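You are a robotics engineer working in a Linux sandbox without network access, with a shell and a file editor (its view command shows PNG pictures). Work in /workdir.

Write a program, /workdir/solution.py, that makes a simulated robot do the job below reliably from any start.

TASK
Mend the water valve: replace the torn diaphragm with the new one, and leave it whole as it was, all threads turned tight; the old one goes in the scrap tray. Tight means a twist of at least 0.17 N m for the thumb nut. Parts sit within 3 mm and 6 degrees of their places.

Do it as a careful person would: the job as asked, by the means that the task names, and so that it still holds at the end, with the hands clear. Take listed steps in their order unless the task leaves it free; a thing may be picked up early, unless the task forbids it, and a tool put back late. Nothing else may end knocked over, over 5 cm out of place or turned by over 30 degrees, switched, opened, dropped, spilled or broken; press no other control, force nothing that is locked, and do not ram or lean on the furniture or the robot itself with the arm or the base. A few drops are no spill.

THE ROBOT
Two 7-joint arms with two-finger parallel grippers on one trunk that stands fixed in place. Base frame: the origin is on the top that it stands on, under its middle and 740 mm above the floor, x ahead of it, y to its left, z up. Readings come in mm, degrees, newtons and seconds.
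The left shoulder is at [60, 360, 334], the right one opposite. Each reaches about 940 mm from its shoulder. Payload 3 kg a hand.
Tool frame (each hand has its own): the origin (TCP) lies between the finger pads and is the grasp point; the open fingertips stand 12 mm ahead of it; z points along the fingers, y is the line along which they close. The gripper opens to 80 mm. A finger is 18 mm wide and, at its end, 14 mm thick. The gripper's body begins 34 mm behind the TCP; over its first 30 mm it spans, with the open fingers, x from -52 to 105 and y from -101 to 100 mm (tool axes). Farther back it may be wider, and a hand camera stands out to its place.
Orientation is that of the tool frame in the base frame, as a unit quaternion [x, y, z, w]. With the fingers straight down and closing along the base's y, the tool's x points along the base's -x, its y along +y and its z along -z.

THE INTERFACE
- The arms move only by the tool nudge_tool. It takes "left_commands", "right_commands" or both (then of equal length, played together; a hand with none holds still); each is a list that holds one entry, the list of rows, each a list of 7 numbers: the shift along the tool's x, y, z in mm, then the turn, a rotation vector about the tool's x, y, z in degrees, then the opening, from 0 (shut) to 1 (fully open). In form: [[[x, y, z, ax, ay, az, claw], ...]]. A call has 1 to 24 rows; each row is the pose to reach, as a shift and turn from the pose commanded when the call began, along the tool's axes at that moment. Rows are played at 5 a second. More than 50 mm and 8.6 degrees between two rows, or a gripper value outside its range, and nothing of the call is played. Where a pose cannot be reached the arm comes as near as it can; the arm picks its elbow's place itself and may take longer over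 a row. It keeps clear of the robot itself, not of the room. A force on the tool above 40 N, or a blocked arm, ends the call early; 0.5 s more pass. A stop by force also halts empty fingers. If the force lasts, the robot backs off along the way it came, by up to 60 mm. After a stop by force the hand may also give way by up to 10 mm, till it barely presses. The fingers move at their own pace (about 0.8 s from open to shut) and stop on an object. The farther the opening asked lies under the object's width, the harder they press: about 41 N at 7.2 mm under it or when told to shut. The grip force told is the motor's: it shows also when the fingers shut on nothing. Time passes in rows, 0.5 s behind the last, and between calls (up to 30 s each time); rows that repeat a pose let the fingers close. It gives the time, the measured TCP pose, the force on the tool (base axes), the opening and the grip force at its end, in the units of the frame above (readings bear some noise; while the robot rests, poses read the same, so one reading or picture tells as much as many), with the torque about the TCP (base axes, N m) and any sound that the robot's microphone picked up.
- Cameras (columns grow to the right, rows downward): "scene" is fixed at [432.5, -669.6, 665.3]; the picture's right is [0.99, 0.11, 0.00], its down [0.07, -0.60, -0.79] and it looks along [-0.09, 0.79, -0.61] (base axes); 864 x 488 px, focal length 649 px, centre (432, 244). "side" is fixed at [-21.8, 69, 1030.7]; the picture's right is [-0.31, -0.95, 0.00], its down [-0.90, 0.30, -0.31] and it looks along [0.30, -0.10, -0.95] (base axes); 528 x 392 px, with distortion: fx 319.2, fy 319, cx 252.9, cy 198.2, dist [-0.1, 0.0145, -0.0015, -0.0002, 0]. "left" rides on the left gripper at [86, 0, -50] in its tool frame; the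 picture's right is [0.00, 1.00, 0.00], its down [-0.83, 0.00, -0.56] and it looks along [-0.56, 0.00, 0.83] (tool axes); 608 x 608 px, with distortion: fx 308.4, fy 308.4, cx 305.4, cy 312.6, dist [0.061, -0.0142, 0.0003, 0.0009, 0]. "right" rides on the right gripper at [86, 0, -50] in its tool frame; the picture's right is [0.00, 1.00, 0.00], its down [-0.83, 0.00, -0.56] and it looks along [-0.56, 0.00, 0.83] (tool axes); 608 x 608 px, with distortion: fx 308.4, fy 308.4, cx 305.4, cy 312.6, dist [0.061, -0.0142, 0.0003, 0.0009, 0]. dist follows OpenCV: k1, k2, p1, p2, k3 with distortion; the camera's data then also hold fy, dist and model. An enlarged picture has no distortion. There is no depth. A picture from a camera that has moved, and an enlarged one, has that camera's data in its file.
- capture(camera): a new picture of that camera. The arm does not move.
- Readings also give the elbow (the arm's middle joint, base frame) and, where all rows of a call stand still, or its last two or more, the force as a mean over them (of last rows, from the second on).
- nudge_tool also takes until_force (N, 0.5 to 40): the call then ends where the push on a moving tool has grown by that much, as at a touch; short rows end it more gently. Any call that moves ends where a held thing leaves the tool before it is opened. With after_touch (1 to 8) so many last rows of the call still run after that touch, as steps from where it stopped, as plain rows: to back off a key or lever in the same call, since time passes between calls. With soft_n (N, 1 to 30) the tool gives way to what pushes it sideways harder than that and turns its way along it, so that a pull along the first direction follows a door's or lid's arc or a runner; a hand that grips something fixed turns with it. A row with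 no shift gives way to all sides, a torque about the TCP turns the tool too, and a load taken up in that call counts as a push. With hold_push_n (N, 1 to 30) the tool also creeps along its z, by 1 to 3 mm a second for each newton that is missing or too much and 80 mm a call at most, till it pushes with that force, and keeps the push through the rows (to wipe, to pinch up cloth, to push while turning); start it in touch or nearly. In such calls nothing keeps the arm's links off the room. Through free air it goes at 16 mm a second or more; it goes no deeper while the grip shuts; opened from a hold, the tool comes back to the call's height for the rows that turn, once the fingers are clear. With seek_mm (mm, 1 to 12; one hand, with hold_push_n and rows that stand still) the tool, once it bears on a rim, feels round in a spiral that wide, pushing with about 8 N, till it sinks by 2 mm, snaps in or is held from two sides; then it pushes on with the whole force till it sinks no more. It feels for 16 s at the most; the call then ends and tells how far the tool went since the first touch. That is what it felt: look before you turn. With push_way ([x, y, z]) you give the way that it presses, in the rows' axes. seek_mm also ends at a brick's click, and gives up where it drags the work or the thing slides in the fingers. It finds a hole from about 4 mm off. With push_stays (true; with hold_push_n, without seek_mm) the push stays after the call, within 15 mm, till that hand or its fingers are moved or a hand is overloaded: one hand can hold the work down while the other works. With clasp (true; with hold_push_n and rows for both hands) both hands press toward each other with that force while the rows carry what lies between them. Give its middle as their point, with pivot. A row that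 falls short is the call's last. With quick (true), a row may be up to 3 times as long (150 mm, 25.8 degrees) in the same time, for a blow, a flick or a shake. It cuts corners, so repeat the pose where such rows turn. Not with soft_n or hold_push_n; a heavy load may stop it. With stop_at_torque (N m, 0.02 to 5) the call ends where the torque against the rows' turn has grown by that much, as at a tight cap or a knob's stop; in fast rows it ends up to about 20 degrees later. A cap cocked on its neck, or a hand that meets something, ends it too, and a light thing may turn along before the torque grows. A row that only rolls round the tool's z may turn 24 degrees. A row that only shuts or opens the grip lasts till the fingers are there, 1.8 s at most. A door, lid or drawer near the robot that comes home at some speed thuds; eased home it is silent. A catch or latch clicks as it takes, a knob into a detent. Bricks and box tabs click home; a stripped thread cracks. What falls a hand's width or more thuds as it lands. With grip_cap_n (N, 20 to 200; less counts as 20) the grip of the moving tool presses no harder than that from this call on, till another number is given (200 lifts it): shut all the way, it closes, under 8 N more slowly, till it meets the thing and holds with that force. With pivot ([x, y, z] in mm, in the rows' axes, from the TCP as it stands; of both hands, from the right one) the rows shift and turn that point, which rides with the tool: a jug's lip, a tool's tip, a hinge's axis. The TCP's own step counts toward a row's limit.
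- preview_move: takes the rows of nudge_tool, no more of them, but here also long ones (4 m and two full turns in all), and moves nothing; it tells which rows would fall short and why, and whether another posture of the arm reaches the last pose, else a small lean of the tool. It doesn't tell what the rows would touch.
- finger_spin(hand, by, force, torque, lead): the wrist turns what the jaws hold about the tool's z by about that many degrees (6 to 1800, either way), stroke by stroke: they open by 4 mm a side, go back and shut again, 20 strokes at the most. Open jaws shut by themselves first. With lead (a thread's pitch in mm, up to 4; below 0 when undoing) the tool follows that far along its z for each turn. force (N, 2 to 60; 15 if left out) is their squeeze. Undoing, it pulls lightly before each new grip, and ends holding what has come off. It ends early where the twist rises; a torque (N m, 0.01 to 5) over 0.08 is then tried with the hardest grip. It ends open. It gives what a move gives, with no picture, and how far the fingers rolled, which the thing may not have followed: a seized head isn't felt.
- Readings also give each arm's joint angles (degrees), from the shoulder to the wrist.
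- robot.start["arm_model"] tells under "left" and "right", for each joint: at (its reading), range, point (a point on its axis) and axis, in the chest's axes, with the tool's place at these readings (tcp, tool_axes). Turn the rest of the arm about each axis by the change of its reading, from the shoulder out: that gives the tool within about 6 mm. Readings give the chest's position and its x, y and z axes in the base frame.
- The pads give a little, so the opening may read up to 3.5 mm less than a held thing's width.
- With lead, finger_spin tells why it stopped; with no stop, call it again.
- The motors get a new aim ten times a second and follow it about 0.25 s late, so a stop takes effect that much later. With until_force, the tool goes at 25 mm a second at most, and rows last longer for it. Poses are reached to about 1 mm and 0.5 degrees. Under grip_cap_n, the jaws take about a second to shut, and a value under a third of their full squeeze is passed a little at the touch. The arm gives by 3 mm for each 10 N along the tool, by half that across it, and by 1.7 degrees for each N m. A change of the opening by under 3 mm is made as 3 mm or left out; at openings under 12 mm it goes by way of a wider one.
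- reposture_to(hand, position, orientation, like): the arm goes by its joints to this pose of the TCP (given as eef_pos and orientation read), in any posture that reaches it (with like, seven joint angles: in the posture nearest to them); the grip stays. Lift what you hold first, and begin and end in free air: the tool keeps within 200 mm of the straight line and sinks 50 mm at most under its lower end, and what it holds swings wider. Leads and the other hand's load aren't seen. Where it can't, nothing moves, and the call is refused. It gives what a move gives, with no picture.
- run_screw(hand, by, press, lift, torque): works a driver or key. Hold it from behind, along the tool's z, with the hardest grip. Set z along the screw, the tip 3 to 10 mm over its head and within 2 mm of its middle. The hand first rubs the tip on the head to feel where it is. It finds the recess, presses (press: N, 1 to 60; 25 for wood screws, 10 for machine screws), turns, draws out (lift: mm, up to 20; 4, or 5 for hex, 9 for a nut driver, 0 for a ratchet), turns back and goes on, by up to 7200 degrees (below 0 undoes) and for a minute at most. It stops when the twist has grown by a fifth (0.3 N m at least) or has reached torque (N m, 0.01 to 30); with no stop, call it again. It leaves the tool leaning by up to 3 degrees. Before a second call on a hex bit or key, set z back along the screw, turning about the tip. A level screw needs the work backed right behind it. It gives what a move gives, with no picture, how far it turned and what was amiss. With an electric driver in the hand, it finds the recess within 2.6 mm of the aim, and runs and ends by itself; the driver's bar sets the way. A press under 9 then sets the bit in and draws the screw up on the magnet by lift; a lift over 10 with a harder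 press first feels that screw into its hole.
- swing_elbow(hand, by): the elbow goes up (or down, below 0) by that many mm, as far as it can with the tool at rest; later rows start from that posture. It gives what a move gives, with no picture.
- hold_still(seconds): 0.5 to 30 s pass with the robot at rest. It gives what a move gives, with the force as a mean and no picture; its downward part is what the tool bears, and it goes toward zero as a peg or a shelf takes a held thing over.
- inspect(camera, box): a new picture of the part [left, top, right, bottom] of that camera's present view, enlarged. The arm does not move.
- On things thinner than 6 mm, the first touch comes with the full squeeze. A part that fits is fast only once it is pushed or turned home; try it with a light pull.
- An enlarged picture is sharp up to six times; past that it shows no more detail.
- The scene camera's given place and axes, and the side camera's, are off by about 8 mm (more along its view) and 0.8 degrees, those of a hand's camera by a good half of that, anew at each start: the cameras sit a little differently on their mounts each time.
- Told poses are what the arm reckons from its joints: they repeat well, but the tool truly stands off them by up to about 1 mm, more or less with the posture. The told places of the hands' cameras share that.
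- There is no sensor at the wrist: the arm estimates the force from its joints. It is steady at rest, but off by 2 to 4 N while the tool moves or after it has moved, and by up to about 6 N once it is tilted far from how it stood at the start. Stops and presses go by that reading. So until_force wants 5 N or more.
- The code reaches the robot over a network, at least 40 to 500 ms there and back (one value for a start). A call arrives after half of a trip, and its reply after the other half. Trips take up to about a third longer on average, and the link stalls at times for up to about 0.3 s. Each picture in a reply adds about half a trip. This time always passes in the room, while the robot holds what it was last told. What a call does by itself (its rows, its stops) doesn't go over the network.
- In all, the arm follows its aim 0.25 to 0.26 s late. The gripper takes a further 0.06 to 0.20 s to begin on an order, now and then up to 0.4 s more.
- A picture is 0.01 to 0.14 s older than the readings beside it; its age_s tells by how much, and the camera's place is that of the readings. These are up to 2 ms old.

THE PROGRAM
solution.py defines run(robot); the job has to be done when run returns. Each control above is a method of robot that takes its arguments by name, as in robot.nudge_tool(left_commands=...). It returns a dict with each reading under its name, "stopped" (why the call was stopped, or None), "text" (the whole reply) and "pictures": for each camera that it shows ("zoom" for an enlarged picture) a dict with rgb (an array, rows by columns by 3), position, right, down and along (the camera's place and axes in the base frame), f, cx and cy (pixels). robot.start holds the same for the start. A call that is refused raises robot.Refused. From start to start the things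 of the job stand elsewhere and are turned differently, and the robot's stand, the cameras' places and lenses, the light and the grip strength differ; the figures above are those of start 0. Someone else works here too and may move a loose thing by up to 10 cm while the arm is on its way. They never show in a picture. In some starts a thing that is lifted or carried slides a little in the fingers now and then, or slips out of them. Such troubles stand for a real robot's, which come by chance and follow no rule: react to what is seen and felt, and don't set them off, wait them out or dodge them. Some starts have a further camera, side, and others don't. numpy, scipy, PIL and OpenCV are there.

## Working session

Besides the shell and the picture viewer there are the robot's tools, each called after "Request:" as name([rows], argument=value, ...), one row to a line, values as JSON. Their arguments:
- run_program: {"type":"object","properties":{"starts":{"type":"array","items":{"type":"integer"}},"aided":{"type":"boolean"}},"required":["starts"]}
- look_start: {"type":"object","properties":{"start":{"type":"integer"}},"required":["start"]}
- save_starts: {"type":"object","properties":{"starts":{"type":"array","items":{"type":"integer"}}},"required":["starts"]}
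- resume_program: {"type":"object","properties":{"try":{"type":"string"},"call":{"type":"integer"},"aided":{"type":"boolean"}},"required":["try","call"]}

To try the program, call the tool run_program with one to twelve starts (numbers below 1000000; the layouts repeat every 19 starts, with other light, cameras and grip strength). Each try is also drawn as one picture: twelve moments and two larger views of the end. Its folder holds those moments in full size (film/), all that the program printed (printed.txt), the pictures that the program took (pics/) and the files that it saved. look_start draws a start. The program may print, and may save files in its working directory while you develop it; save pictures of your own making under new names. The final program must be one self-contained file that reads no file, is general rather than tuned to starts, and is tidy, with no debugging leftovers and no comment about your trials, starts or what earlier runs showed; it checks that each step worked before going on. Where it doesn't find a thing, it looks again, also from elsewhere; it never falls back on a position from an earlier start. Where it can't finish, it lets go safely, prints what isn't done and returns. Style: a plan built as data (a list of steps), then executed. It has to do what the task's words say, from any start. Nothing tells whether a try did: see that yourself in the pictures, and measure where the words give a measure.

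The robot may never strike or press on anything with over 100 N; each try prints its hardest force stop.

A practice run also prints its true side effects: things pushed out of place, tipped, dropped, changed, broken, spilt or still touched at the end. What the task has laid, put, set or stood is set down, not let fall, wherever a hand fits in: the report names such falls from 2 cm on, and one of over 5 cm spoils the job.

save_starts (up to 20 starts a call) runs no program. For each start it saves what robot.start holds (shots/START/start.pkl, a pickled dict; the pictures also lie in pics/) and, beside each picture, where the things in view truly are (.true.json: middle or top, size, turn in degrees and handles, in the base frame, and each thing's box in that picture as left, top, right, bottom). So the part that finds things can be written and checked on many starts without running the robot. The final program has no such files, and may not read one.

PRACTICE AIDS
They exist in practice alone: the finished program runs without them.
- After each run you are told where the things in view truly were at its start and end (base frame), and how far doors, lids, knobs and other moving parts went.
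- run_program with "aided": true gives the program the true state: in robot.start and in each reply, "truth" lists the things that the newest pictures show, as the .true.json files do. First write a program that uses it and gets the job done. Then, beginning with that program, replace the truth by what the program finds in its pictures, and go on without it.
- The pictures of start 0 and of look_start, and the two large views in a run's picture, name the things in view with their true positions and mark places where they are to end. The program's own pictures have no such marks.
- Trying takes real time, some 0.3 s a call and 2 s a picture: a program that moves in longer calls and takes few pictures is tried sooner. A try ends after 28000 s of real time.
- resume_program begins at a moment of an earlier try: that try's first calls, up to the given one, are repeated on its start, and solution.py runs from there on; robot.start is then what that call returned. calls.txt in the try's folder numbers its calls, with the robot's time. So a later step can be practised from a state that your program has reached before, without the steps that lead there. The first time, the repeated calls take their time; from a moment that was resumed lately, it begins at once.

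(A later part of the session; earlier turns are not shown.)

Request:
run_program(starts=[201,202,203,204,205,206,207,208,209,210,211,212])

```text
start 201: the program ran to its end; ended at 1029 s after 505 calls; force stops 0; side effects: none; picture: runs/026_start201/film.png
truly, at the start (base frame, mm): new diaphragm middle [85.0, 126.0, 8.0], turned 40.0 degrees; push plate middle [230.0, 49.0, 70.0], turned -90.0 degrees; valve cover middle [230.0, 49.0, 65.0], turned -90.0 degrees; thumb nut middle [230.0, 101.0, 67.0], turned -90.0 degrees; thumb nut middle [230.0, -3.0, 66.0], turned -90.0 degrees; cal scrap top [257.0, -247.0, 4.0], turned -61.0 degrees; leaflet middle [558.0, 6.0, 133.0], turned -82.0 degrees; scrap tray middle [257.0, -247.0, 11.0], turned -61.0 degrees
truly, at the end (base frame, mm): new diaphragm middle [230.0, 49.0, 50.0], turned -156.0 degrees; push plate middle [230.0, 49.0, 70.0], turned -91.0 degrees; valve cover middle [230.0, 48.0, 65.0], turned -90.0 degrees; thumb nut middle [230.0, 101.0, 67.0], turned -122.0 degrees; thumb nut middle [230.0, -3.0, 66.0], turned -101.0 degrees; torn diaphragm middle [257.0, -247.0, 12.0], turned -91.0 degrees; cal scrap top [257.0, -247.0, 4.0], turned -61.0 degrees

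start 202: the program ran to its end; ended at 1147 s after 551 calls; force stops 0; side effects: none; picture: runs/026_start202/film.png
truly, at the start (base frame, mm): new diaphragm middle [304.0, 180.0, 8.0], turned 120.0 degrees; push plate middle [280.0, -51.0, 70.0], turned -90.0 degrees; valve cover middle [280.0, -51.0, 65.0], turned -90.0 degrees; thumb nut middle [280.0, 1.0, 67.0], turned -90.0 degrees; thumb nut middle [280.0, -103.0, 66.0], turned -90.0 degrees; cal scrap top [213.0, -289.0, 4.0], turned -104.0 degrees; leaflet middle [516.0, -167.0, 133.0], turned -109.0 degrees; scrap tray middle [213.0, -289.0, 11.0], turned -104.0 degrees; water valve body middle [280.0, -50.0, 35.0], turned -90.0 degrees
truly, at the end (base frame, mm): new diaphragm middle [280.0, -52.0, 50.0], turned 120.0 degrees; push plate middle [280.0, -52.0, 70.0], turned -90.0 degrees; valve cover middle [281.0, -52.0, 65.0], turned -90.0 degrees; thumb nut middle [280.0, 0.0, 67.0], turned 151.0 degrees; thumb nut middle [280.0, -104.0, 66.0], turned 99.0 degrees; torn diaphragm middle [215.0, -284.0, 12.0], turned -89.0 degrees; cal scrap top [213.0, -289.0, 4.0], turned -104.0 degrees

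start 203: the program ran to its end; ended at 1070 s after 519 calls; force stops 0; side effects: none; picture: runs/026_start203/film.png
truly, at the start (base frame, mm): new diaphragm middle [136.0, -42.0, 8.0], turned -135.0 degrees; push plate middle [280.0, -51.0, 70.0], turned -90.0 degrees; valve cover middle [280.0, -51.0, 65.0], turned -90.0 degrees; thumb nut middle [280.0, 1.0, 67.0], turned -90.0 degrees; thumb nut middle [280.0, -103.0, 66.0], turned -90.0 degrees; cal scrap top [324.0, -292.0, 4.0], turned -62.0 degrees; leaflet middle [540.0, 50.0, 133.0], turned -94.0 degrees; water valve body middle [280.0, -50.0, 35.0], turned -90.0 degrees; scrap tray middle [324.0, -292.0, 11.0], turned -62.0 degrees
truly, at the end (base frame, mm): new diaphragm middle [280.0, -52.0, 50.0], turned -105.0 degrees; push plate middle [280.0, -53.0, 70.0], turned -104.0 degrees; valve cover middle [280.0, -52.0, 65.0], turned -90.0 degrees; thumb nut middle [280.0, 0.0, 67.0], turned 173.0 degrees; thumb nut middle [280.0, -104.0, 66.0], turned 95.0 degrees; torn diaphragm middle [325.0, -292.0, 12.0], turned -92.0 degrees; cal scrap top [324.0, -292.0, 4.0], turned -62.0 degrees

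start 204: the program ran to its end; ended at 1147 s after 629 calls; force stops 0; side effects: none; picture: runs/026_start204/film.png
truly, at the start (base frame, mm): new diaphragm middle [282.0, 280.0, 8.0], turned -30.0 degrees; push plate middle [280.0, -1.0, 70.0], turned -90.0 degrees; valve cover middle [280.0, -1.0, 65.0], turned -90.0 degrees; thumb nut middle [280.0, 51.0, 67.0], turned -90.0 degrees; thumb nut middle [280.0, -53.0, 66.0], turned -90.0 degrees; cal scrap top [262.0, -253.0, 4.0], turned -67.0 degrees; leaflet middle [551.0, -55.0, 133.0], turned -102.0 degrees; water valve body middle [280.0, 0.0, 35.0], turned -90.0 degrees; scrap tray middle [262.0, -253.0, 11.0], turned -67.0 degrees
truly, at the end (base frame, mm): new diaphragm middle [280.0, -1.0, 50.0], turned -18.0 degrees; push plate middle [280.0, -1.0, 70.0], turned -91.0 degrees; valve cover middle [280.0, 0.0, 65.0], turned -90.0 degrees; thumb nut middle [280.0, 51.0, 67.0], turned -129.0 degrees; thumb nut middle [280.0, -53.0, 66.0], turned 87.0 degrees; torn diaphragm middle [263.0, -254.0, 12.0], turned -96.0 degrees; cal scrap top [263.0, -253.0, 4.0], turned -67.0 degrees

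start 205: the program ran to its end; ended at 1180 s after 530 calls; force stops 0; side effects: none; picture: runs/026_start205/film.png
truly, at the start (base frame, mm): new diaphragm middle [359.0, 115.0, 8.0], turned 126.0 degrees; push plate middle [280.0, -51.0, 70.0], turned -90.0 degrees; valve cover middle [280.0, -51.0, 65.0], turned -90.0 degrees; thumb nut middle [280.0, 1.0, 67.0], turned -90.0 degrees; thumb nut middle [280.0, -103.0, 66.0], turned -90.0 degrees; cal scrap top [332.0, -261.0, 4.0], turned -77.0 degrees; scrap tray middle [332.0, -261.0, 11.0], turned -77.0 degrees; leaflet middle [554.0, -113.0, 133.0], turned -85.0 degrees; water valve body middle [280.0, -50.0, 35.0], turned -90.0 degrees
truly, at the end (base frame, mm): new diaphragm middle [281.0, -51.0, 50.0], turned 109.0 degrees; push plate middle [280.0, -51.0, 70.0], turned 96.0 degrees; valve cover middle [280.0, -52.0, 65.0], turned -90.0 degrees; thumb nut middle [280.0, 1.0, 67.0], turned 155.0 degrees; thumb nut middle [280.0, -103.0, 66.0], turned 73.0 degrees; torn diaphragm middle [333.0, -261.0, 12.0], turned -92.0 degrees; cal scrap top [332.0, -261.0, 4.0], turned -77.0 degrees

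start 206: the program ran to its end; ended at 1035 s after 539 calls; force stops 0; side effects: none; picture: runs/026_start206/film.png
truly, at the start (base frame, mm): new diaphragm middle [271.0, 179.0, 8.0], turned -108.0 degrees; push plate middle [280.0, -1.0, 70.0], turned -90.0 degrees; valve cover middle [280.0, -1.0, 65.0], turned -90.0 degrees; thumb nut middle [280.0, 51.0, 67.0], turned -90.0 degrees; thumb nut middle [280.0, -53.0, 66.0], turned -90.0 degrees; cal scrap top [378.0, -268.0, 4.0], turned -106.0 degrees; leaflet middle [590.0, 104.0, 133.0], turned -97.0 degrees; scrap tray middle [378.0, -268.0, 11.0], turned -106.0 degrees; water valve body middle [280.0, 0.0, 35.0], turned -90.0 degrees
truly, at the end (base frame, mm): new diaphragm middle [280.0, -2.0, 50.0], turned -108.0 degrees; push plate middle [280.0, -2.0, 70.0], turned -89.0 degrees; valve cover middle [280.0, -2.0, 65.0], turned -91.0 degrees; thumb nut middle [280.0, 50.0, 67.0], turned -148.0 degrees; thumb nut middle [280.0, -54.0, 66.0], turned -179.0 degrees; torn diaphragm middle [380.0, -269.0, 12.0], turned -91.0 degrees; cal scrap top [378.0, -269.0, 4.0], turned -106.0 degrees

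start 207: the program ran to its end; ended at 1007 s after 547 calls; force stops 0; side effects: none; picture: runs/026_start207/film.png
truly, at the start (base frame, mm): new diaphragm middle [103.0, -23.0, 8.0], turned 102.0 degrees; push plate middle [280.0, -51.0, 70.0], turned -90.0 degrees; valve cover middle [280.0, -51.0, 65.0], turned -90.0 degrees; thumb nut middle [280.0, 1.0, 67.0], turned -90.0 degrees; thumb nut middle [280.0, -103.0, 66.0], turned -90.0 degrees; cal scrap top [376.0, -255.0, 4.0], turned -74.0 degrees; leaflet middle [466.0, 61.0, 133.0], turned -86.0 degrees; scrap tray middle [376.0, -255.0, 11.0], turned -74.0 degrees; water valve body middle [280.0, -50.0, 35.0], turned -90.0 degrees
truly, at the end (base frame, mm): new diaphragm middle [280.0, -52.0, 50.0], turned -123.0 degrees; push plate middle [280.0, -53.0, 69.0], turned -101.0 degrees; valve cover middle [280.0, -52.0, 65.0], turned -90.0 degrees; thumb nut middle [280.0, 0.0, 67.0], turned 149.0 degrees; thumb nut middle [280.0, -104.0, 66.0], turned 100.0 degrees; torn diaphragm middle [381.0, -258.0, 12.0], turned -87.0 degrees; cal scrap top [379.0, -258.0, 4.0], turned -73.0 degrees

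start 208: the program ran to its end; ended at 1170 s after 657 calls; force stops 0; side effects: none; picture: runs/026_start208/film.png
truly, at the start (base frame, mm): new diaphragm middle [241.0, 277.0, 8.0], turned 133.0 degrees; push plate middle [280.0, -1.0, 70.0], turned -90.0 degrees; valve cover middle [280.0, -1.0, 65.0], turned -90.0 degrees; thumb nut middle [280.0, 51.0, 67.0], turned -90.0 degrees; thumb nut middle [280.0, -53.0, 66.0], turned -90.0 degrees; cal scrap top [235.0, -288.0, 4.0], turned -84.0 degrees; leaflet middle [483.0, -76.0, 133.0], turned -99.0 degrees
truly, at the end (base frame, mm): new diaphragm middle [280.0, -1.0, 50.0], turned 132.0 degrees; push plate middle [279.0, -2.0, 70.0], turned 105.0 degrees; valve cover middle [280.0, -1.0, 65.0], turned -90.0 degrees; thumb nut middle [280.0, 51.0, 67.0], turned -98.0 degrees; thumb nut middle [280.0, -53.0, 66.0], turned 75.0 degrees; torn diaphragm middle [237.0, -283.0, 12.0], turned -84.0 degrees; cal scrap top [235.0, -288.0, 4.0], turned -84.0 degrees

start 209: the program ran to its end; ended at 1059 s after 546 calls; force stops 0; side effects: none; picture: runs/026_start209/film.png
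truly, at the start (base frame, mm): new diaphragm middle [151.0, 239.0, 8.0], turned 88.0 degrees; push plate middle [230.0, 49.0, 70.0], turned -90.0 degrees; valve cover middle [230.0, 49.0, 65.0], turned -90.0 degrees; thumb nut middle [230.0, 101.0, 67.0], turned -90.0 degrees; thumb nut middle [230.0, -3.0, 66.0], turned -90.0 degrees; cal scrap top [247.0, -142.0, 4.0], turned -85.0 degrees; leaflet middle [501.0, 68.0, 133.0], turned -79.0 degrees
truly, at the end (base frame, mm): new diaphragm middle [230.0, 49.0, 50.0], turned 116.0 degrees; push plate middle [230.0, 48.0, 70.0], turned -90.0 degrees; valve cover middle [231.0, 49.0, 65.0], turned -90.0 degrees; thumb nut middle [230.0, 101.0, 67.0], turned 55.0 degrees; thumb nut middle [230.0, -3.0, 66.0], turned -126.0 degrees; torn diaphragm middle [247.0, -141.0, 12.0], turned -84.0 degrees; cal scrap top [247.0, -142.0, 4.0], turned -85.0 degrees

start 210: the program ran to its end; ended at 996 s after 541 calls; force stops 0; side effects: none; picture: runs/026_start210/film.png
truly, at the start (base frame, mm): new diaphragm middle [113.0, 212.0, 8.0], turned -49.0 degrees; push plate middle [280.0, 99.0, 70.0], turned -90.0 degrees; valve cover middle [280.0, 99.0, 65.0], turned -90.0 degrees; thumb nut middle [280.0, 151.0, 67.0], turned -90.0 degrees; thumb nut middle [280.0, 47.0, 66.0], turned -90.0 degrees; cal scrap top [220.0, -168.0, 4.0], turned -115.0 degrees; leaflet middle [589.0, 102.0, 133.0], turned -73.0 degrees
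truly, at the end (base frame, mm): new diaphragm middle [281.0, 99.0, 50.0], turned 24.0 degrees; push plate middle [281.0, 98.0, 70.0], turned -91.0 degrees; valve cover middle [281.0, 99.0, 65.0], turned -90.0 degrees; thumb nut middle [280.0, 151.0, 67.0], turned 80.0 degrees; thumb nut middle [280.0, 47.0, 66.0], turned -108.0 degrees; torn diaphragm middle [220.0, -168.0, 12.0], turned -86.0 degrees; cal scrap top [220.0, -168.0, 4.0], turned -115.0 degrees

start 211: the program ran to its end; ended at 1171 s after 570 calls; force stops 0; side effects: none; picture: runs/026_start211/film.png
truly, at the start (base frame, mm): new diaphragm middle [233.0, 245.0, 8.0], turned -116.0 degrees; push plate middle [280.0, 49.0, 70.0], turned -90.0 degrees; valve cover middle [280.0, 49.0, 65.0], turned -90.0 degrees; thumb nut middle [280.0, 101.0, 67.0], turned -90.0 degrees; thumb nut middle [280.0, -3.0, 66.0], turned -90.0 degrees; cal scrap top [239.0, -185.0, 4.0], turned -77.0 degrees; leaflet middle [592.0, -71.0, 133.0], turned -81.0 degrees; scrap tray middle [239.0, -185.0, 11.0], turned -77.0 degrees
truly, at the end (base frame, mm): new diaphragm middle [280.0, 49.0, 50.0], turned -112.0 degrees; push plate middle [280.0, 49.0, 70.0], turned -90.0 degrees; valve cover middle [281.0, 49.0, 65.0], turned -90.0 degrees; thumb nut middle [280.0, 101.0, 67.0], turned -113.0 degrees; thumb nut middle [280.0, -3.0, 66.0], turned 87.0 degrees; torn diaphragm middle [240.0, -185.0, 12.0], turned -92.0 degrees; cal scrap top [239.0, -185.0, 4.0], turned -77.0 degrees

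start 212: the program ran to its end; ended at 1088 s after 577 calls; force stops 0; side effects: none; picture: runs/026_start212/film.png
truly, at the start (base frame, mm): new diaphragm middle [245.0, 291.0, 8.0], turned -10.0 degrees; push plate middle [280.0, 99.0, 70.0], turned -90.0 degrees; valve cover middle [280.0, 99.0, 65.0], turned -90.0 degrees; thumb nut middle [280.0, 151.0, 67.0], turned -90.0 degrees; thumb nut middle [280.0, 47.0, 66.0], turned -90.0 degrees; cal scrap top [195.0, -171.0, 4.0], turned -128.0 degrees; leaflet middle [553.0, 19.0, 133.0], turned -75.0 degrees
truly, at the end (base frame, mm): new diaphragm middle [280.0, 101.0, 50.0], turned -11.0 degrees; push plate middle [280.0, 101.0, 70.0], turned -90.0 degrees; valve cover middle [279.0, 100.0, 65.0], turned -90.0 degrees; thumb nut middle [280.0, 153.0, 66.0], turned -125.0 degrees; thumb nut middle [280.0, 49.0, 67.0], turned -111.0 degrees; torn diaphragm middle [196.0, -171.0, 12.0], turned -83.0 degrees; cal scrap top [195.0, -172.0, 4.0], turned -128.0 degrees
```

```bash
cd /workdir; dev/ev 026 '*' 200 | grep -v "^END\|is mended"; grep "STEP 11\|STEP 12" runs/026_start207/printed.txt; grep "scrap tray" runs/026_start207/printed.txt | cut -c1-150
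```

```text
--- 026_start201
--- 026_start202
--- 026_start203
--- 026_start204
fit new diaphragm: the new diaphragm is not where it was
SCAN new diaphragm|[234, 237, 243]|[284, 280, 20]|130| -> [186 293 7] tilt 0 merit 0.86 truth None (19s)
--- 026_start205
--- 026_start206
--- 026_start207
set aside cover: the cover slipped out of the fingers
SCAN cover|[168, 171, 174]|[279, -50, 20]|130| -> [279 -52 65] tilt 1 merit 0.77 truth None (35s)
--- 026_start208
fit push plate: the push plate slipped out of the fingers
SCAN push plate|[372, 375, 378]|[207, 144, 20]|130| -> [207 144 23] tilt 0 merit 0.83 truth None (13s)
--- 026_start209
--- 026_start210
--- 026_start211
fit cover: the cover slipped out of the fingers
SCAN cover|[294, 297, 300]|[400, 48, 20]|130| -> [399 48 18] tilt 0 merit 0.86 truth None (16s)
fit cover: the cover slipped out of the fingers
SCAN cover|[325, 328, 331]|[399, 48, 20]|130| -> [399 49 18] tilt 0 merit 0.87 truth None (17s)
--- 026_start212
tighten first nut: the first nut is not tight yet
tighten first nut: the first nut is not tight yet
== STEP 11 scrap torn diaphragm call 217 t 434.9 wall 648
== STEP 12 fit new diaphragm call 241 t 467.3 wall 684
  see#50 scrap tray: [ 378.57 -252.95    0.02] [ -0.01   0.   106.94] moved [  98.57 -252.95    0.02] sup 0.97 view 0.94 merit 0.97 (10.6s)
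  see#236 scrap tray: [ 379.88 -257.46   -0.04] [ -0.     0.   107.03] moved [ 1.31 -4.51 -0.04] sup 0.98 view 0.71 merit 0.98 (0.5s)
  see#542 scrap tray: [ 379.58 -258.18    0.04] [  0.     0.   107.04] moved [-0.3  -0.71  0.04] sup 0.97 view 0.99 merit 0.97 (0.5s)
```

```bash
cd /workdir; grep -n "STEP 1[6-9]\|STEP 20\|finge\|not tight\|see#.*first nut" runs/026_start212/printed.txt | tail -28 | sed -E 's/ (left|right) joints allow[^]]*\]//; s/ q \[[^]]*\]//; s/\{.hand[^}]*\}//' | cut -c1-330; dev/pv 026_start207 95 240 140 | grep -v "repos\|valve body" | sed -E 's/ q \[[^]]*\]//' | grep "STEP\|see\|until_force': 6"
```

```text
334:  see#352 first nut: [280.37  49.15  70.97] [ -0.4    0.63 -43.93] moved [-0.12 -0.35  0.05] sup 0.85 view 0.96 merit 0.85 (0.3s)
340:  see#358 first nut: [281.06  50.9   72.64] [ -1.56  -0.36 -43.93] moved [ 0.1  -0.01 -0.34] sup 0.83 view 0.97 merit 0.83 (0.4s)
349:  see#367 first nut: [280.09  46.66  57.63] [  0.92   0.   -44.05] moved [0.24 0.02 0.1 ] sup 0.89 view 1.00 merit 0.89 (0.4s)
350:== STEP 16 tighten first nut call 367 t 642.4 wall 932
353:  see#372 first nut: [279.84  46.7   57.87] [  1.     0.   -44.05] moved [-0.25  0.04  0.23] sup 0.90 view 0.99 merit 0.90 (0.3s)
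382:   #401 t715.0 finge r n1 [0]  -> [279.7, 46.1, 85.3] yaw 37.2 lean 0.6 w 35.6 g 0.0 F [0.4, 0.4, 0.5] Tz 0.09  fingers rolled: 60.0 strokes: 1
383:   #402 t721.7 finge r n1 [0]  -> [280.0, 46.3, 84.9] yaw -22.7 lean 0.6 w 35.6 g 0.1 F [1.5, -0.9, 1.5] Tz 0.13  fingers rolled: 60.0 strokes: 1
384:   #403 t728.5 finge r n1 [0]  -> [280.3, 46.4, 84.8] yaw -83.1 lean 0.6 w 35.6 g 0.0 F [0.0, -0.4, -0.2] Tz 0.04  fingers rolled: 60.0 strokes: 1
387:  see#406 first nut: [280.13  46.96  52.87] [  1.45   0.76 -43.99] moved [-0.28  2.22 -0.3 ] sup 0.87 view 1.00 merit 0.87 (0.3s)
388:tighten first nut: the first nut is not tight yet
394:  see#414 first nut: [279.85  46.9   52.79] [  0.97   0.92 -43.99] moved [-0.32 -0.22  0.01] sup 0.85 view 1.00 merit 0.85 (0.3s)
408:   #428 t776.6 finge r n1 [0]  -> [280.3, 46.6, 82.8] yaw 45.7 lean 2.0 w 35.6 g 0.1 F [1.3, 0.2, 1.9] Tz 0.11  fingers rolled: 60.0 strokes: 1
409:   #429 t783.0 finge r n1 [0]  -> [280.5, 46.2, 82.6] yaw -14.4 lean 1.9 w 35.6 g 0.1 F [-0.5, -0.3, 0.3] Tz 0.09  fingers rolled: 60.0 strokes: 1
410:   #430 t789.4 finge r n1 [0]  -> [280.5, 46.2, 82.6] yaw -74.3 lean 1.9 w 35.6 g 0.0 F [0.5, -0.2, 0.9] Tz 0.24  fingers rolled: 60.0 strokes: 1
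413:  see#433 first nut: [280.02  47.01  51.63] [  1.36   0.79 -44.03] moved [ 0.12  0.18 -1.18] sup 0.87 view 1.00 merit 0.87 (0.3s)
414:tighten first nut: the first nut is not tight yet
420:  see#441 first nut: [280.03  46.79  51.44] [  0.78   0.42 -43.98] moved [-0.03 -0.21 -0.3 ] sup 0.80 view 1.00 merit 0.80 (0.3s)
431:   #452 t839.8 finge r n1 [0]  -> [280.0, 46.5, 81.6] yaw 26.7 lean 1.7 w 35.6 g 0.1 F [0.0, 0.1, 0.9] Tz 0.17  fingers rolled: 60.0 strokes: 3
432:   #453 t851.4 finge r n1 [0]  -> [280.1, 46.5, 81.4] yaw 23.0 lean 1.3 w 35.6 g 0.2 F [0.4, 1.2, 1.0] Tz 0.13 the twist at the wrist rose to the torque asked for fingers rolled: 2.0 strokes: 2
435:  see#456 first nut: [279.51  46.62  51.58] [  0.64   0.82 -44.42] moved [-0.13 -0.05  0.22] sup 0.87 view 1.00 merit 0.87 (0.3s)
436:== STEP 17 fit second nut call 456 t 852.6 wall 1269
467:== STEP 18 tighten second nut call 489 t 897.8 wall 1321
514:   #538 t1014.9 finge r n1 [0]  -> [280.3, 153.4, 82.2] yaw 99.7 lean 1.2 w 35.6 g 0.1 F [0.1, -0.1, 0.7] Tz 0.03 the twist at the wrist rose to the torque asked for fingers rolled: 1.0 strokes: 2
518:== STEP 19 tighten first nut call 541 t 1016.1 wall 1514
521:  see#546 first nut: [279.69  49.09  53.51] [ -0.79  -0.54 -44.53] moved [0.41 0.14 0.06] sup 0.89 view 1.00 merit 0.89 (0.2s)
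535:   #560 t1055.7 finge r n1 [0]  -> [279.9, 49.2, 82.9] yaw 81.2 lean 0.9 w 36.6 g 0.1 F [0.1, 0.3, 0.7] Tz 0.18 the twist at the wrist rose to the torque asked for fingers rolled: 17.0 strokes: 2
538:  see#563 first nut: [279.68  48.47  53.39] [ -1.46  -0.52 -44.61] moved [-0.09 -0.26 -0.19] sup 0.83 view 1.00 merit 0.83 (0.3s)
539:== STEP 20 check scrap torn diaphragm call 563 t 1056.9 wall 1567
 see#95 first nut: [ 279.42 -103.68 64.07] [0.93 0.25 0.12] moved [-0.04 -0.09 0.03] sup 0.82 view 0.89
 #99 l {'until_force': 6} -> [280 -193.2 24.3] yaw -139.3 lean 0.3 w 22.7 row 24  the force on the tool changed
 see#102 first nut: [ 280.02 -192.97 -0.17] [ 0.1 0.08 -179.89] moved [-0.08 -0.44 -0.17] sup 0.86 view 1.00
== STEP 7 unscrew second nut call 102 t 213.5 wall 347
 see#107 second nut: [279.94 0.71 53.24] [ 0.65 -0.25 0.05] moved [ 0.06 -0.13 -0.02] sup 0.87 view 1.00
 see#141 second nut: [279.97 1.35 65.13] [ 1.47 -0.06 0.05] moved [-0.3 1.26 -1.13] sup 0.85 view 0.88
== STEP 8 set aside second nut call 141 t 300.1 wall 483
 see#142 second nut: [279.97 1.33 65.12] [ 1.44 -0.06 0.05] moved [ 0. -0.03 -0. ] sup 0.82 view 0.88
 #146 l {'until_force': 6} -> [279.5 83.8 25.2] yaw -146.0 lean 0.6 w 22.7 row 23  the force on the tool changed
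 see#149 second nut: [278.93 83.84 -0.14] [ -0.09 -0.03 179.58] moved [-0.34 0.24 -0.14] sup 0.90 view 1.00
== STEP 9 set aside cover call 149 t 317.7 wall 508
 see#154 cover: [278.87 -50.56 46.46] [ 0.51 0.01 -0.17] moved [-0.02 0.08 0.02] sup 0.79 view 0.93
 #162 l {'until_force': 6} -> [278.5 -51.2 101.0] yaw 179.5 lean 0.5 w 5.9 row 3  the force on the tool changed
 see#174 cover: [405.62 -2.54 -0.02] [-0. -0.01 21.67] moved [126.98 47.88 -0.02] sup 0.20 view 0.35
 see#174 cover: [279.05 -51.38 46.34] [ 1.06 0.16 -0.06] moved [ 0.16 -0.74 -0.1 ] sup 0.77 view 0.97
 see#179 cover: [278.92 -51.5 46.43] [ 1.1 0.03 -0.08] moved [-0.13 0.08 0.01] sup 0.83 view 0.93
 see#189 cover: [280.48 -51.42 78.79] [ 1.04 -1.59 -1.13] moved [ 0.76 0.18 -1.64] sup 0.89 view 0.92
 #192 l {'until_force': 6} -> [160.5 -144.9 37.4] yaw 1.1 lean 2.0 w 21.4 row 22  the force on the tool changed
 see#195 cover: [ 160.28 -145.07 -0.07] [0.07 0.02 0.02] moved [ 0.02 -0.32 -0.07] sup 0.86 view 1.00
== STEP 10 set aside push plate call 195 t 398.2 wall 609
 see#201 push plate: [279.2 -51.42 45.95] [ 1.01 0.24 -0.8 ] moved [-0.5 -0.33 -0.71] sup 0.82 view 1.00
 see#211 push plate: [278.53 -51.55 61.84] [ 0.71 0.11 -0.68] moved [-0.37 -0.33 -0.2 ] sup 0.82 view 0.69
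 #214 l {'until_force': 6} -> [232.5 -240.3 18.6] yaw -180.0 lean 0.3 w 20.7 row 23  the force on the tool chang
 see#217 push plate: [ 232.22 -239.79 -0.12] [ 0.02 0.04 -0.92] moved [ 0.33 0.29 -0.12] sup 0.84 view 1.00
== STEP 11 scrap torn diaphragm call 217 t 434.9 wall 648
 see#222 torn diaphragm: [279.68 -51.01 42.13] [ 1.04 0.07 -0.51] moved [-0.1 -0.31 -0.43] sup 0.90 view 0.84
 see#233 torn diaphragm: [278.99 -50.69 49.51] [ 0.88 0.19 -0.86] moved [-0.49 0.38 -0.03] sup 0.82 view 0.77
 see#236 scrap tray: [ 379.88 -257.46 -0.04] [ -0. 0. 107.03] moved [ 1.31 -4.51 -0.04] sup 0.98 view 0.71
 #238 l {'until_force': 6} -> [381.6 -258.3 22.8] yaw -178.3 lean 0.3 w 10.4 row 23  the force on the tool change
```

```bash
cd /workdir && ls && wc -l src/*.py solution.py && cat dev/build.py
```

```text
dev
pics
runs
shots
solution.py
src
start0
     6 src/00_head.py
   286 src/10_geometry.py
   165 src/20_models.py
   310 src/30_vision.py
   223 src/40_arm.py
   196 src/50_bench.py
   517 src/60_job.py
  1779 solution.py
  3482 total
import sys,glob,base64,pickle
src=''.join(open(f).read() for f in sorted(glob.glob('/workdir/src/*.py')))
a=dict(x.split('=') for x in sys.argv[1:] if '=' in x)
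if 'clean' not in sys.argv:
    res=None
    if 'state' in a:
        raw=open(a['state'],'rb').read(); res=base64.b64encode(raw).decode(); print('resume at call',pickle.loads(raw)['n'])
    src+=f'\nRESUME={res!r}\nSTOP={a.get("stop",0)}\n'+(open(a['extra']).read() if 'extra' in a else '')+open('/workdir/dev/harness.py').read()
open('/workdir/solution.py','w').write(src); compile(src,'s','exec'); print(src.count('\n'),'lines')
```

```bash
cd /workdir && python dev/build.py clean && sed -n 1,460p solution.py
```

```text
1703 lines
"""Mend the water valve: swap the torn diaphragm for the new one and close the valve again.

Every thing is modelled by a few cylinders and blocks. The same models serve to find the things (their
edges are fitted to the hand cameras' pictures) and to keep the hands clear of them. The job itself is
the list PLAN at the end of this file.
"""
import itertools
from dataclasses import dataclass, field
from functools import cache, cached_property

import cv2
import numpy as np
from scipy.ndimage import maximum_filter1d
from scipy.optimize import least_squares
from scipy.spatial.transform import Rotation

UP = np.array([0.0, 0.0, 1.0])


class Failure(Exception):
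    """A step cannot be finished."""


class Setback(Exception):
    """Something went amiss, and the step has to be taken up again."""


# ---------------------------------------------------------------- poses (4 x 4, mm and degrees)

def pose(position=(0, 0, 0), turn=(0, 0, 0)):
    matrix = np.eye(4)
    matrix[:3, :3] = cv2.Rodrigues(np.radians(np.asarray(turn, float)))[0]
    matrix[:3, 3] = position
    return matrix


def inverse(matrix):
    return np.linalg.inv(matrix)


def apply(matrix, points):
    return np.asarray(points, float) @ matrix[:3, :3].T + matrix[:3, 3]


def turn_of(matrix):
    return Rotation.from_matrix(matrix[:3, :3]).as_rotvec(degrees=True)


def moved(matrix, shift=(0, 0, 0), turn=(0, 0, 0)):
    """The pose shifted, and turned about its own origin, in base axes."""
    result = pose(turn=turn) @ matrix
    result[:3, 3] = matrix[:3, 3] + shift
    return result


def raised(matrix, height):
    return moved(matrix, height * UP)


def hand_down(position, yaw=0.0):
    """The tool pose with the fingers straight down; at no yaw its camera looks ahead."""
    return pose(position, (0, 0, yaw)) @ pose(turn=(0, 180, 0))


def between(start, goal, pace):
    """Poses from just after the start up to the goal, a row's worth apart."""
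    shift, turn = goal[:3, 3] - start[:3, 3], turn_of(goal @ inverse(start))
    count = int(max(length(shift) / pace, length(turn) / 8)) + 1
    return [moved(start, shift * share, turn * share) for share in np.arange(1, count + 1) / count]


def turn_only(matrix):
    return moved(matrix, -matrix[:3, 3])


def yaw_of(matrix):
    return np.degrees(np.arctan2(matrix[1, 0], matrix[0, 0]))


def tilt_of(matrix):
    return np.degrees(np.arccos(np.clip(matrix[2, 2], -1, 1)))


def grounded(matrix):
    """The pose set upright on the table."""
    return pose(matrix[:3, 3] * (1, 1, 0), yaw_of(matrix) * UP)


def unit(vector):
    return vector / (np.linalg.norm(vector, axis=-1, keepdims=True) + 1e-12)


def length(vector):
    return np.linalg.norm(vector, axis=-1)


def grid(*axes):
    return np.stack(np.meshgrid(*axes, indexing="ij"), -1).reshape(-1, len(axes)).astype(float)


def span(half, step):
    count = int(half / step)
    return np.arange(-count, count + 1) * step


def steps(low, high, spacing):
    return np.linspace(low, high, int(np.ceil((high - low) / spacing)) + 1)


# ---------------------------------------------------------------- solids

def slab(origin, way, low, high):
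    """Where rays enter and leave the space between two planes."""
    way = np.where(np.abs(way) < 1e-9, 1e-9, way)
    first, second = (low - origin) / way, (high - origin) / way
    return np.minimum(first, second), np.maximum(first, second)


def circle(x, y, z, radius, spacing):
    angles = np.linspace(0, 2 * np.pi, max(10, int(2 * np.pi * radius / spacing)), endpoint=False)
    cos, sin = np.cos(angles), np.sin(angles)
    return np.c_[x + radius * cos, y + radius * sin, 0 * cos + z, -sin, cos, 0 * cos]


def line(start, end, spacing):
    count = int(length(end - start) / spacing)
    shares = (np.arange(count)[:, None] + 0.5) / max(count, 1)
    return np.c_[start + shares * (end - start), np.tile(unit(end - start), (count, 1))]


@dataclass
class Cylinder:
    radius: float
    low: float
    high: float
    x: float = 0.0
    y: float = 0.0
    bore: float = -np.inf

    def distance(self, points):
        out = np.hypot(points[..., 0] - self.x, points[..., 1] - self.y)
        across = np.maximum(out - self.radius, self.bore - out)
        along = np.maximum(self.low - points[..., 2], points[..., 2] - self.high)
        return np.hypot(np.maximum(across, 0), np.maximum(along, 0)) + np.minimum(np.maximum(across, along), 0)

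    def entry(self, eye, ways, shrink):
        """For rays from the eye, the multiple of each way at which it enters (infinite for a miss)."""
        offset, flat = eye[..., :2] - (self.x, self.y), ways[..., :2] + 1e-6
        a, b = (flat ** 2).sum(-1), (flat * offset).sum(-1)
        root = np.sqrt(np.maximum(b ** 2 - a * ((offset ** 2).sum(-1) - (self.radius - shrink) ** 2), 0))
        near, far = slab(eye[..., 2], ways[..., 2], self.low + shrink, self.high - shrink)
        near, far = np.maximum(near, (-b - root) / a), np.minimum(far, (-b + root) / a)
        return np.where((near < far) & (far > 0), near, np.inf)

    def edges(self, eye, spacing):
        """Rows of point and tangent: both rims, and the flanks as seen from the eye."""
        rows = [circle(self.x, self.y, z, self.radius, spacing) for z in (self.low, self.high)]
        offset = eye[:2] - (self.x, self.y)
        if length(offset) > 1.1 * self.radius:
            for side in (-1, 1):
                angle = np.arctan2(offset[1], offset[0]) + side * np.arccos(self.radius / length(offset))
                foot = np.array([self.x + self.radius * np.cos(angle), self.y + self.radius * np.sin(angle), 0])
                rows.append(line(foot + self.low * UP, foot + self.high * UP, spacing))
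        return np.vstack(rows)

    def skin(self, spacing):
        rings = [(z, self.radius) for z in steps(self.low, self.high, spacing)]
        rings += [(z, radius) for z in (self.low, self.high) for radius in np.arange(1, self.radius - 1, spacing)]
        return np.vstack([circle(self.x, self.y, z, radius, spacing)[:, :3] for z, radius in rings])


class Block:
    def __init__(self, low, high, at=None):
        self.half = (np.array(high, float) - low) / 2
        self.at = (np.eye(4) if at is None else at) @ pose(low + self.half)
        self.into = inverse(self.at)

    def distance(self, points):
        outside = np.abs(apply(self.into, points)) - self.half
        return length(np.maximum(outside, 0)) + np.minimum(outside.max(-1), 0)

    def entry(self, eye, ways, shrink):
        near, far = slab(apply(self.into, eye), ways @ self.at[:3, :3], shrink - self.half, self.half - shrink)
        near, far = near.max(-1), far.min(-1)
        return np.where((near < far) & (far > 0), near, np.inf)

    def edges(self, eye, spacing):
        signs = grid((-1, 1), (-1, 1), (-1, 1))
        return np.vstack([line(*apply(self.at, np.array([a, b]) * self.half), spacing)
                          for a, b in itertools.combinations(signs, 2) if (a != b).sum() == 1])

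    def skin(self, spacing):
        points = grid(*(steps(-half, half, spacing) for half in self.half))
        return apply(self.at, points[np.isclose(np.abs(points), self.half).any(1)])


@dataclass(eq=False)
class Thing:
    """A shape in its own frame, and where that frame is believed to be."""
    name: str
    solids: list                                 # these show edges
    fillers: list = field(default_factory=list)  # these only take up room
    rims: list = field(default_factory=list)     # further circles: x, y, z, radius
    tint: str = "any"
    plain: bool = False                          # only its silhouette is looked for
    yaws: tuple = (0,)                           # the turns to try when looking for it
    pose: np.ndarray = None
    sure: bool = False                           # it has been seen at that pose

    @cached_property
    def skin(self):
        return np.vstack([solid.skin(6) for solid in self.solids + self.fillers])

    @cached_property
    def middle(self):
        return (self.skin.min(0) + self.skin.max(0)) / 2

    @cached_property
    def radius(self):
        return length(self.skin - self.middle).max()

    @property
    def centre(self):
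        return apply(self.pose, self.middle)

    @property
    def standing(self):
        return tilt_of(self.pose) < 4 and self.pose[2, 3] < 2.5

    @property
    def members(self):
        return {self: pose()}

    def distance(self, points):
        local = apply(inverse(self.pose), points)
        return np.min([solid.distance(local) for solid in self.solids + self.fillers], axis=0)

    def entry(self, at, eye, ways, shrink=0.0):
        into = inverse(at)
        eye, ways = apply(into, eye), ways @ into[:3, :3].T
        return np.min([solid.entry(eye, ways, shrink) for solid in self.solids + self.fillers], axis=0)

    def top(self, points, margin):
        """Height of the thing, grown by the margin, at the points' x and y."""
        sky, heights = 1000.0, np.full(len(points), -np.inf)
        near = length(points[:, :2] - self.centre[:2]) < self.radius + 2 * margin
        if near.any():
            eyes = points[near] * (1, 1, 0) + sky * UP
            heights[near] = sky - self.entry(self.pose, eyes, -UP, -margin)
        return heights

    def outline(self, at, eye, spacing):
        """Points and tangents (base frame) of the edges that the eye would see with the thing at a pose."""
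        local_eye = apply(inverse(at), eye)
        rows = np.vstack([solid.edges(local_eye, spacing) for solid in self.solids]
                         + [circle(*rim, spacing) for rim in self.rims])
        points = apply(at, rows[:, :3])
        shown = self.entry(at, eye, points - eye, 0.12) >= (np.inf if self.plain else 1)
        return points[shown], rows[shown, 3:] @ at[:3, :3].T


class Group:
    """Things that are fitted to a picture as one rigid whole, in the frame of the first."""
    tint, plain = "any", False

    def __init__(self, things):
        first = things[0]
        self.name, self.pose, self.middle, self.radius = first.name, first.pose, first.middle, first.radius
        self.members = {thing: inverse(first.pose) @ thing.pose for thing in things}

    def outline(self, at, eye, spacing):
        outlines = [thing.outline(at @ offset, eye, spacing) for thing, offset in self.members.items()]
        points, tangents = (np.vstack(rows) for rows in zip(*outlines))
        shown = np.all([thing.entry(at @ offset, eye, points - eye, 0.3) >= 1
                        for thing, offset in self.members.items()], axis=0)
        return points[shown], tangents[shown]


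def clearance(points, things):
    """How far each of the points is from the table and from the things."""
    return np.min([points[..., 2]] + [thing.distance(points) for thing in things], axis=0)


def headroom(points, things, margin):
    """How far the points could sink before they came within the margin of a thing."""
    return min(((points[:, 2] - thing.top(points, margin)).min() for thing in things), default=np.inf)


def leeway(points, things, margin):
    """Below zero if any of the points lies within the margin of a thing."""
    near = [thing for thing in things if length(points - thing.centre).min() < thing.radius + margin]
    return min((thing.distance(points).min() - margin for thing in near), default=np.inf)


# ---------------------------------------------------------------- the things of the job

STUD_Y = 52.0        # the studs stand this far to either side of the valve's axis
STUD_TOP = 21.0      # above the rim of the valve body, which is the origin of the valve's frame
RIM_HEIGHT = 46.5    # above the table
PITCH = 1.0
TRAY_FLOOR = 4.0


@dataclass(eq=False)
class Part(Thing):
    """A part of the valve. Its frame is at the middle of its underside, z along its axis."""
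    hold: tuple = None        # the hold from above: height of the TCP, width between the pads
    handles: tuple = ()       # where else it can be gripped across its axis: height, width
    seat: tuple = (0, 0, 0)   # its place in the valve's frame
    thread: float = 0.0       # how far above the seat its thread takes
    lead_in: float = 0.0      # how far above the seat it first meets something
    tipping: float = 50.0     # up to this tilt it falls back onto its underside
    keyed: bool = False       # its turn about its axis matters
    soft: bool = False
    seated: bool = True
    squash: np.ndarray = field(default_factory=pose)

    @property
    def free_yaws(self):
        return (0,) if self.keyed else range(0, 360, 15)

    @cached_property
    def core(self):
        return Thing(self.name, [solid for solid in self.solids if solid.y == 0],
                     rims=[rim for rim in self.rims if rim[1] == 0], tint=self.tint)

    def outline(self, at, eye, spacing):
        return super().outline(at @ self.squash, eye, spacing)

    def holds(self):
        """Rows of cost, tool pose in the part's frame and width, for fingers that close along the part's y.

        The cost is the hand's lean. It counts more with the camera down, where the table comes sooner.
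        A nut on its thread is held higher, so that the fingers clear the cover when it is all the way down.
        """
        yield 0, hand_down((self.hold[0] + self.seated * self.thread) * UP), self.hold[1]
        for lean, (height, width), back in itertools.product(span(175, 7), self.handles, range(0, 10, 2)):
            tool = hand_down(height * UP) @ pose(turn=(0, lean, 0)) @ pose(-back * UP)
            local = apply(tool, np.vstack([finger_points(width + 4), PALM]))
            if lean and min(solid.distance(local).min() for solid in self.solids) > 1.8:
                yield abs(lean) + np.clip(-0.5 * lean, 0, 22) + back / 2, tool, width

    def pinches(self):
        """Rows of cost, tool pose and width for taking the part as it lies, if need be with the pads' corners."""
        points = apply(self.pose, np.vstack([solid.skin(self.radius / 9) for solid in self.solids + self.fillers]))
        for solid, yaw, lean in itertools.product(self.solids, range(0, 360, 15), span(50, 10)):
            middle = apply(self.pose, (solid.x, solid.y, (solid.low + solid.high) / 2))
            tool = hand_down(middle, yaw) @ pose(turn=(0, lean, 0))
            x, y, z = apply(inverse(tool), points).T
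            for aside, back in grid(span(16, 4), (0, 4, 7, 10, 13)):
                across, along = np.abs(x - aside), z + back
                passed, pressed = y[(across < 10) & (along < 13)], y[(across < 7) & (np.abs(along) < 9)]
                if len(pressed) and along.min() > -30 and np.ptp(passed) < min(np.ptp(pressed) + 2, 72):
                    width = round(np.ptp(passed))
                    cost = abs(lean) / 2 + back ** 2 / 4 + 3 * abs(aside) + abs(width - self.hold[1])
                    yield cost, tool @ pose((aside, passed.min() + width / 2, -back)), width


def thumb_nut(name, y):
    return Part(name, [Cylinder(7.3, 0, 16), Cylinder(12.05, 16, 28)], rims=[(0, 0, 28, 3.1)], tint="brass",
                hold=(23.6, 24), handles=((23, 24), (19, 24)), seat=(0, y, 6), thread=6.3, lead_in=STUD_TOP - 6,
                tipping=12)


def valve_cover():
    ears = [Cylinder(12, 0, 6, y=y) for y in (-STUD_Y, STUD_Y)]
    return Part("cover", [Cylinder(38, 0, 6), Cylinder(31, 6, 21), Cylinder(11, 21, 37)] + ears,
                [Block((-9.4, -47, -0.3), (9.4, 47, 6.3))],
                [(0, 0, 37, 4.55)] + [(0, y, z, 3.45) for y in (-STUD_Y, STUD_Y) for z in (0, 6)],
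                tint="grey", yaws=range(-90, 90, 10), hold=(35, 22), handles=((31, 22), (35, 22), (16, 62)),
                lead_in=30, keyed=True)


def push_plate():
    return Part("push plate", [Cylinder(24, 0, 3), Cylinder(11, 3, 15), Cylinder(4, 15, 46)],
                rims=[(0, 0, 47, 3)], tint="grey", hold=(18, 22),
                handles=((13, 22), (26, 8), (33, 8), (40, 8), (2, 48)), lead_in=12)


def diaphragm(name, tint, seated):
    return Part(name, [Cylinder(32.5, 1, 4), Cylinder(7, 4, 15)], [Cylinder(10, 0, 1)], [(0, 0, 16, 6)],
                tint=tint, hold=(18, 14), handles=((12, 14), (15, 14), (2.5, 65)), seat=(0, 0, -4), lead_in=4,
                soft=True, seated=seated)


def valve_body():
    solids = [Cylinder(38, -14.5, 0, bore=33)]
    fillers = [Cylinder(31, -39, -14.5, bore=26), Block((-45, -85, -46), (45, 85, -39)),
               Block((-9.8, -49, -11.3), (9.8, -35, 0.3)), Block((-9.8, 35, -11.3), (9.8, 49, 0.3)),
               Block((-52, -10, -35), (-28, 10, -14)), Block((28, -10, -35), (52, 10, -14))]
    fillers += [Cylinder(6.5, -39, -33.5, x, y) for x in (-33, 33) for y in (-73, 73)]
    rims = []
    for y in (-STUD_Y, STUD_Y):
        solids += [Cylinder(11, -11, 0, y=y), Cylinder(3, 0, STUD_TOP - 1, y=y)]
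        rims.append((0, y, STUD_TOP, 2))
    return Thing("valve body", solids, fillers, rims)


def walls(half_x, half_y, thickness, low, high, corner=0.0):
    """The four walls of a rectangle, which stop short of its corners."""
    return [Block((-along + corner, across - thickness, low), (along - corner, across, high), pose(turn=(0, 0, yaw)))
            for yaw, along, across in zip((0, 90, 180, 270), (half_x, half_y) * 2, (half_y, half_x) * 2)]


def valve_frame():
    return Thing("valve's frame", walls(59.5, 99.5, 12, 11.7, 12), walls(59.5, 99.5, 12, 0, 12))


def scrap_tray():
    return Thing("scrap tray", walls(64.5, 54.5, 0.3, 7, 22, corner=13),
                 walls(64.5, 54.5, 3, 7, 22) + [Block((-58, -48, 0), (58, 48, TRAY_FLOOR))],
                 tint="orange", plain=True, yaws=range(0, 180, 10))


def leaflet():
    lean = pose((0, -94.5, 2.5), (-29, 0, 0))
    return Thing("leaflet", [Block((-210.5, 0, 0), (210.5, 0.3, 301.5), lean)],
                 [Block((-210, 0, 0), (210, 6, 301), lean), Block((-200, -90, 0), (200, 96.5, 2))],
                 yaws=range(-135, -44, 5))


def mast():
    return Thing("mast", [Cylinder(55, 0, 50), Cylinder(48, 50, 95), Block((-110, -32, 95), (75, 32, 117)),
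                          Block((-18, -18, 0), (18, 18, 700), pose((0, 0, 115), (0, -17, 0)))], pose=pose())


def robot_body(shoulders):
    """The mast between the arms, and the arms' feet."""
    solids = mast().solids
    for x, y, z in shoulders:
        solids += [Cylinder(75, 0, 140, x, y), Cylinder(65, 140, z + 65, x, y),
                   Block((x - 155, y - 95, 0), (x, y + 95, 80))]
    return Thing("robot", solids, pose=pose())


def fingers(width):
    """Blocks of the two fingers in the tool frame."""
    blocks = []
    for yaw in (0, 180):
        pad = pose(turn=(0, 0, yaw)) @ pose((0, width / 2, 0))
        blocks += [Block((-9, 0, -7), (9, 14, 12), pad),
                   Block((-11, -1, -32), (11, 10, 0), pad @ pose((0, 7, -6), (22, 0, 0)))]
    return blocks


@cache
def finger_points(width):
    return np.vstack([block.skin(5) for block in fingers(width)])


HAND_BODY = Block((-20, -102, -50), (20, 102, -34))
PALM = np.vstack([HAND_BODY.skin(8),
                  Block((-28, -102, -108), (28, 102, -60)).skin(14),
                  Block((-54, -15, -86), (-30, 15, -46)).skin(12),
                  Block((-13, -13, -26), (13, 13, 0), pose((86, 0, -50), (0, -34, 0))).skin(13),
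                  Block((30, -6, -98), (76, 6, -70)).skin(16),
                  Block((-80, -80, -150), (30, 30, -118)).skin(40)])


# ---------------------------------------------------------------- seeing
```

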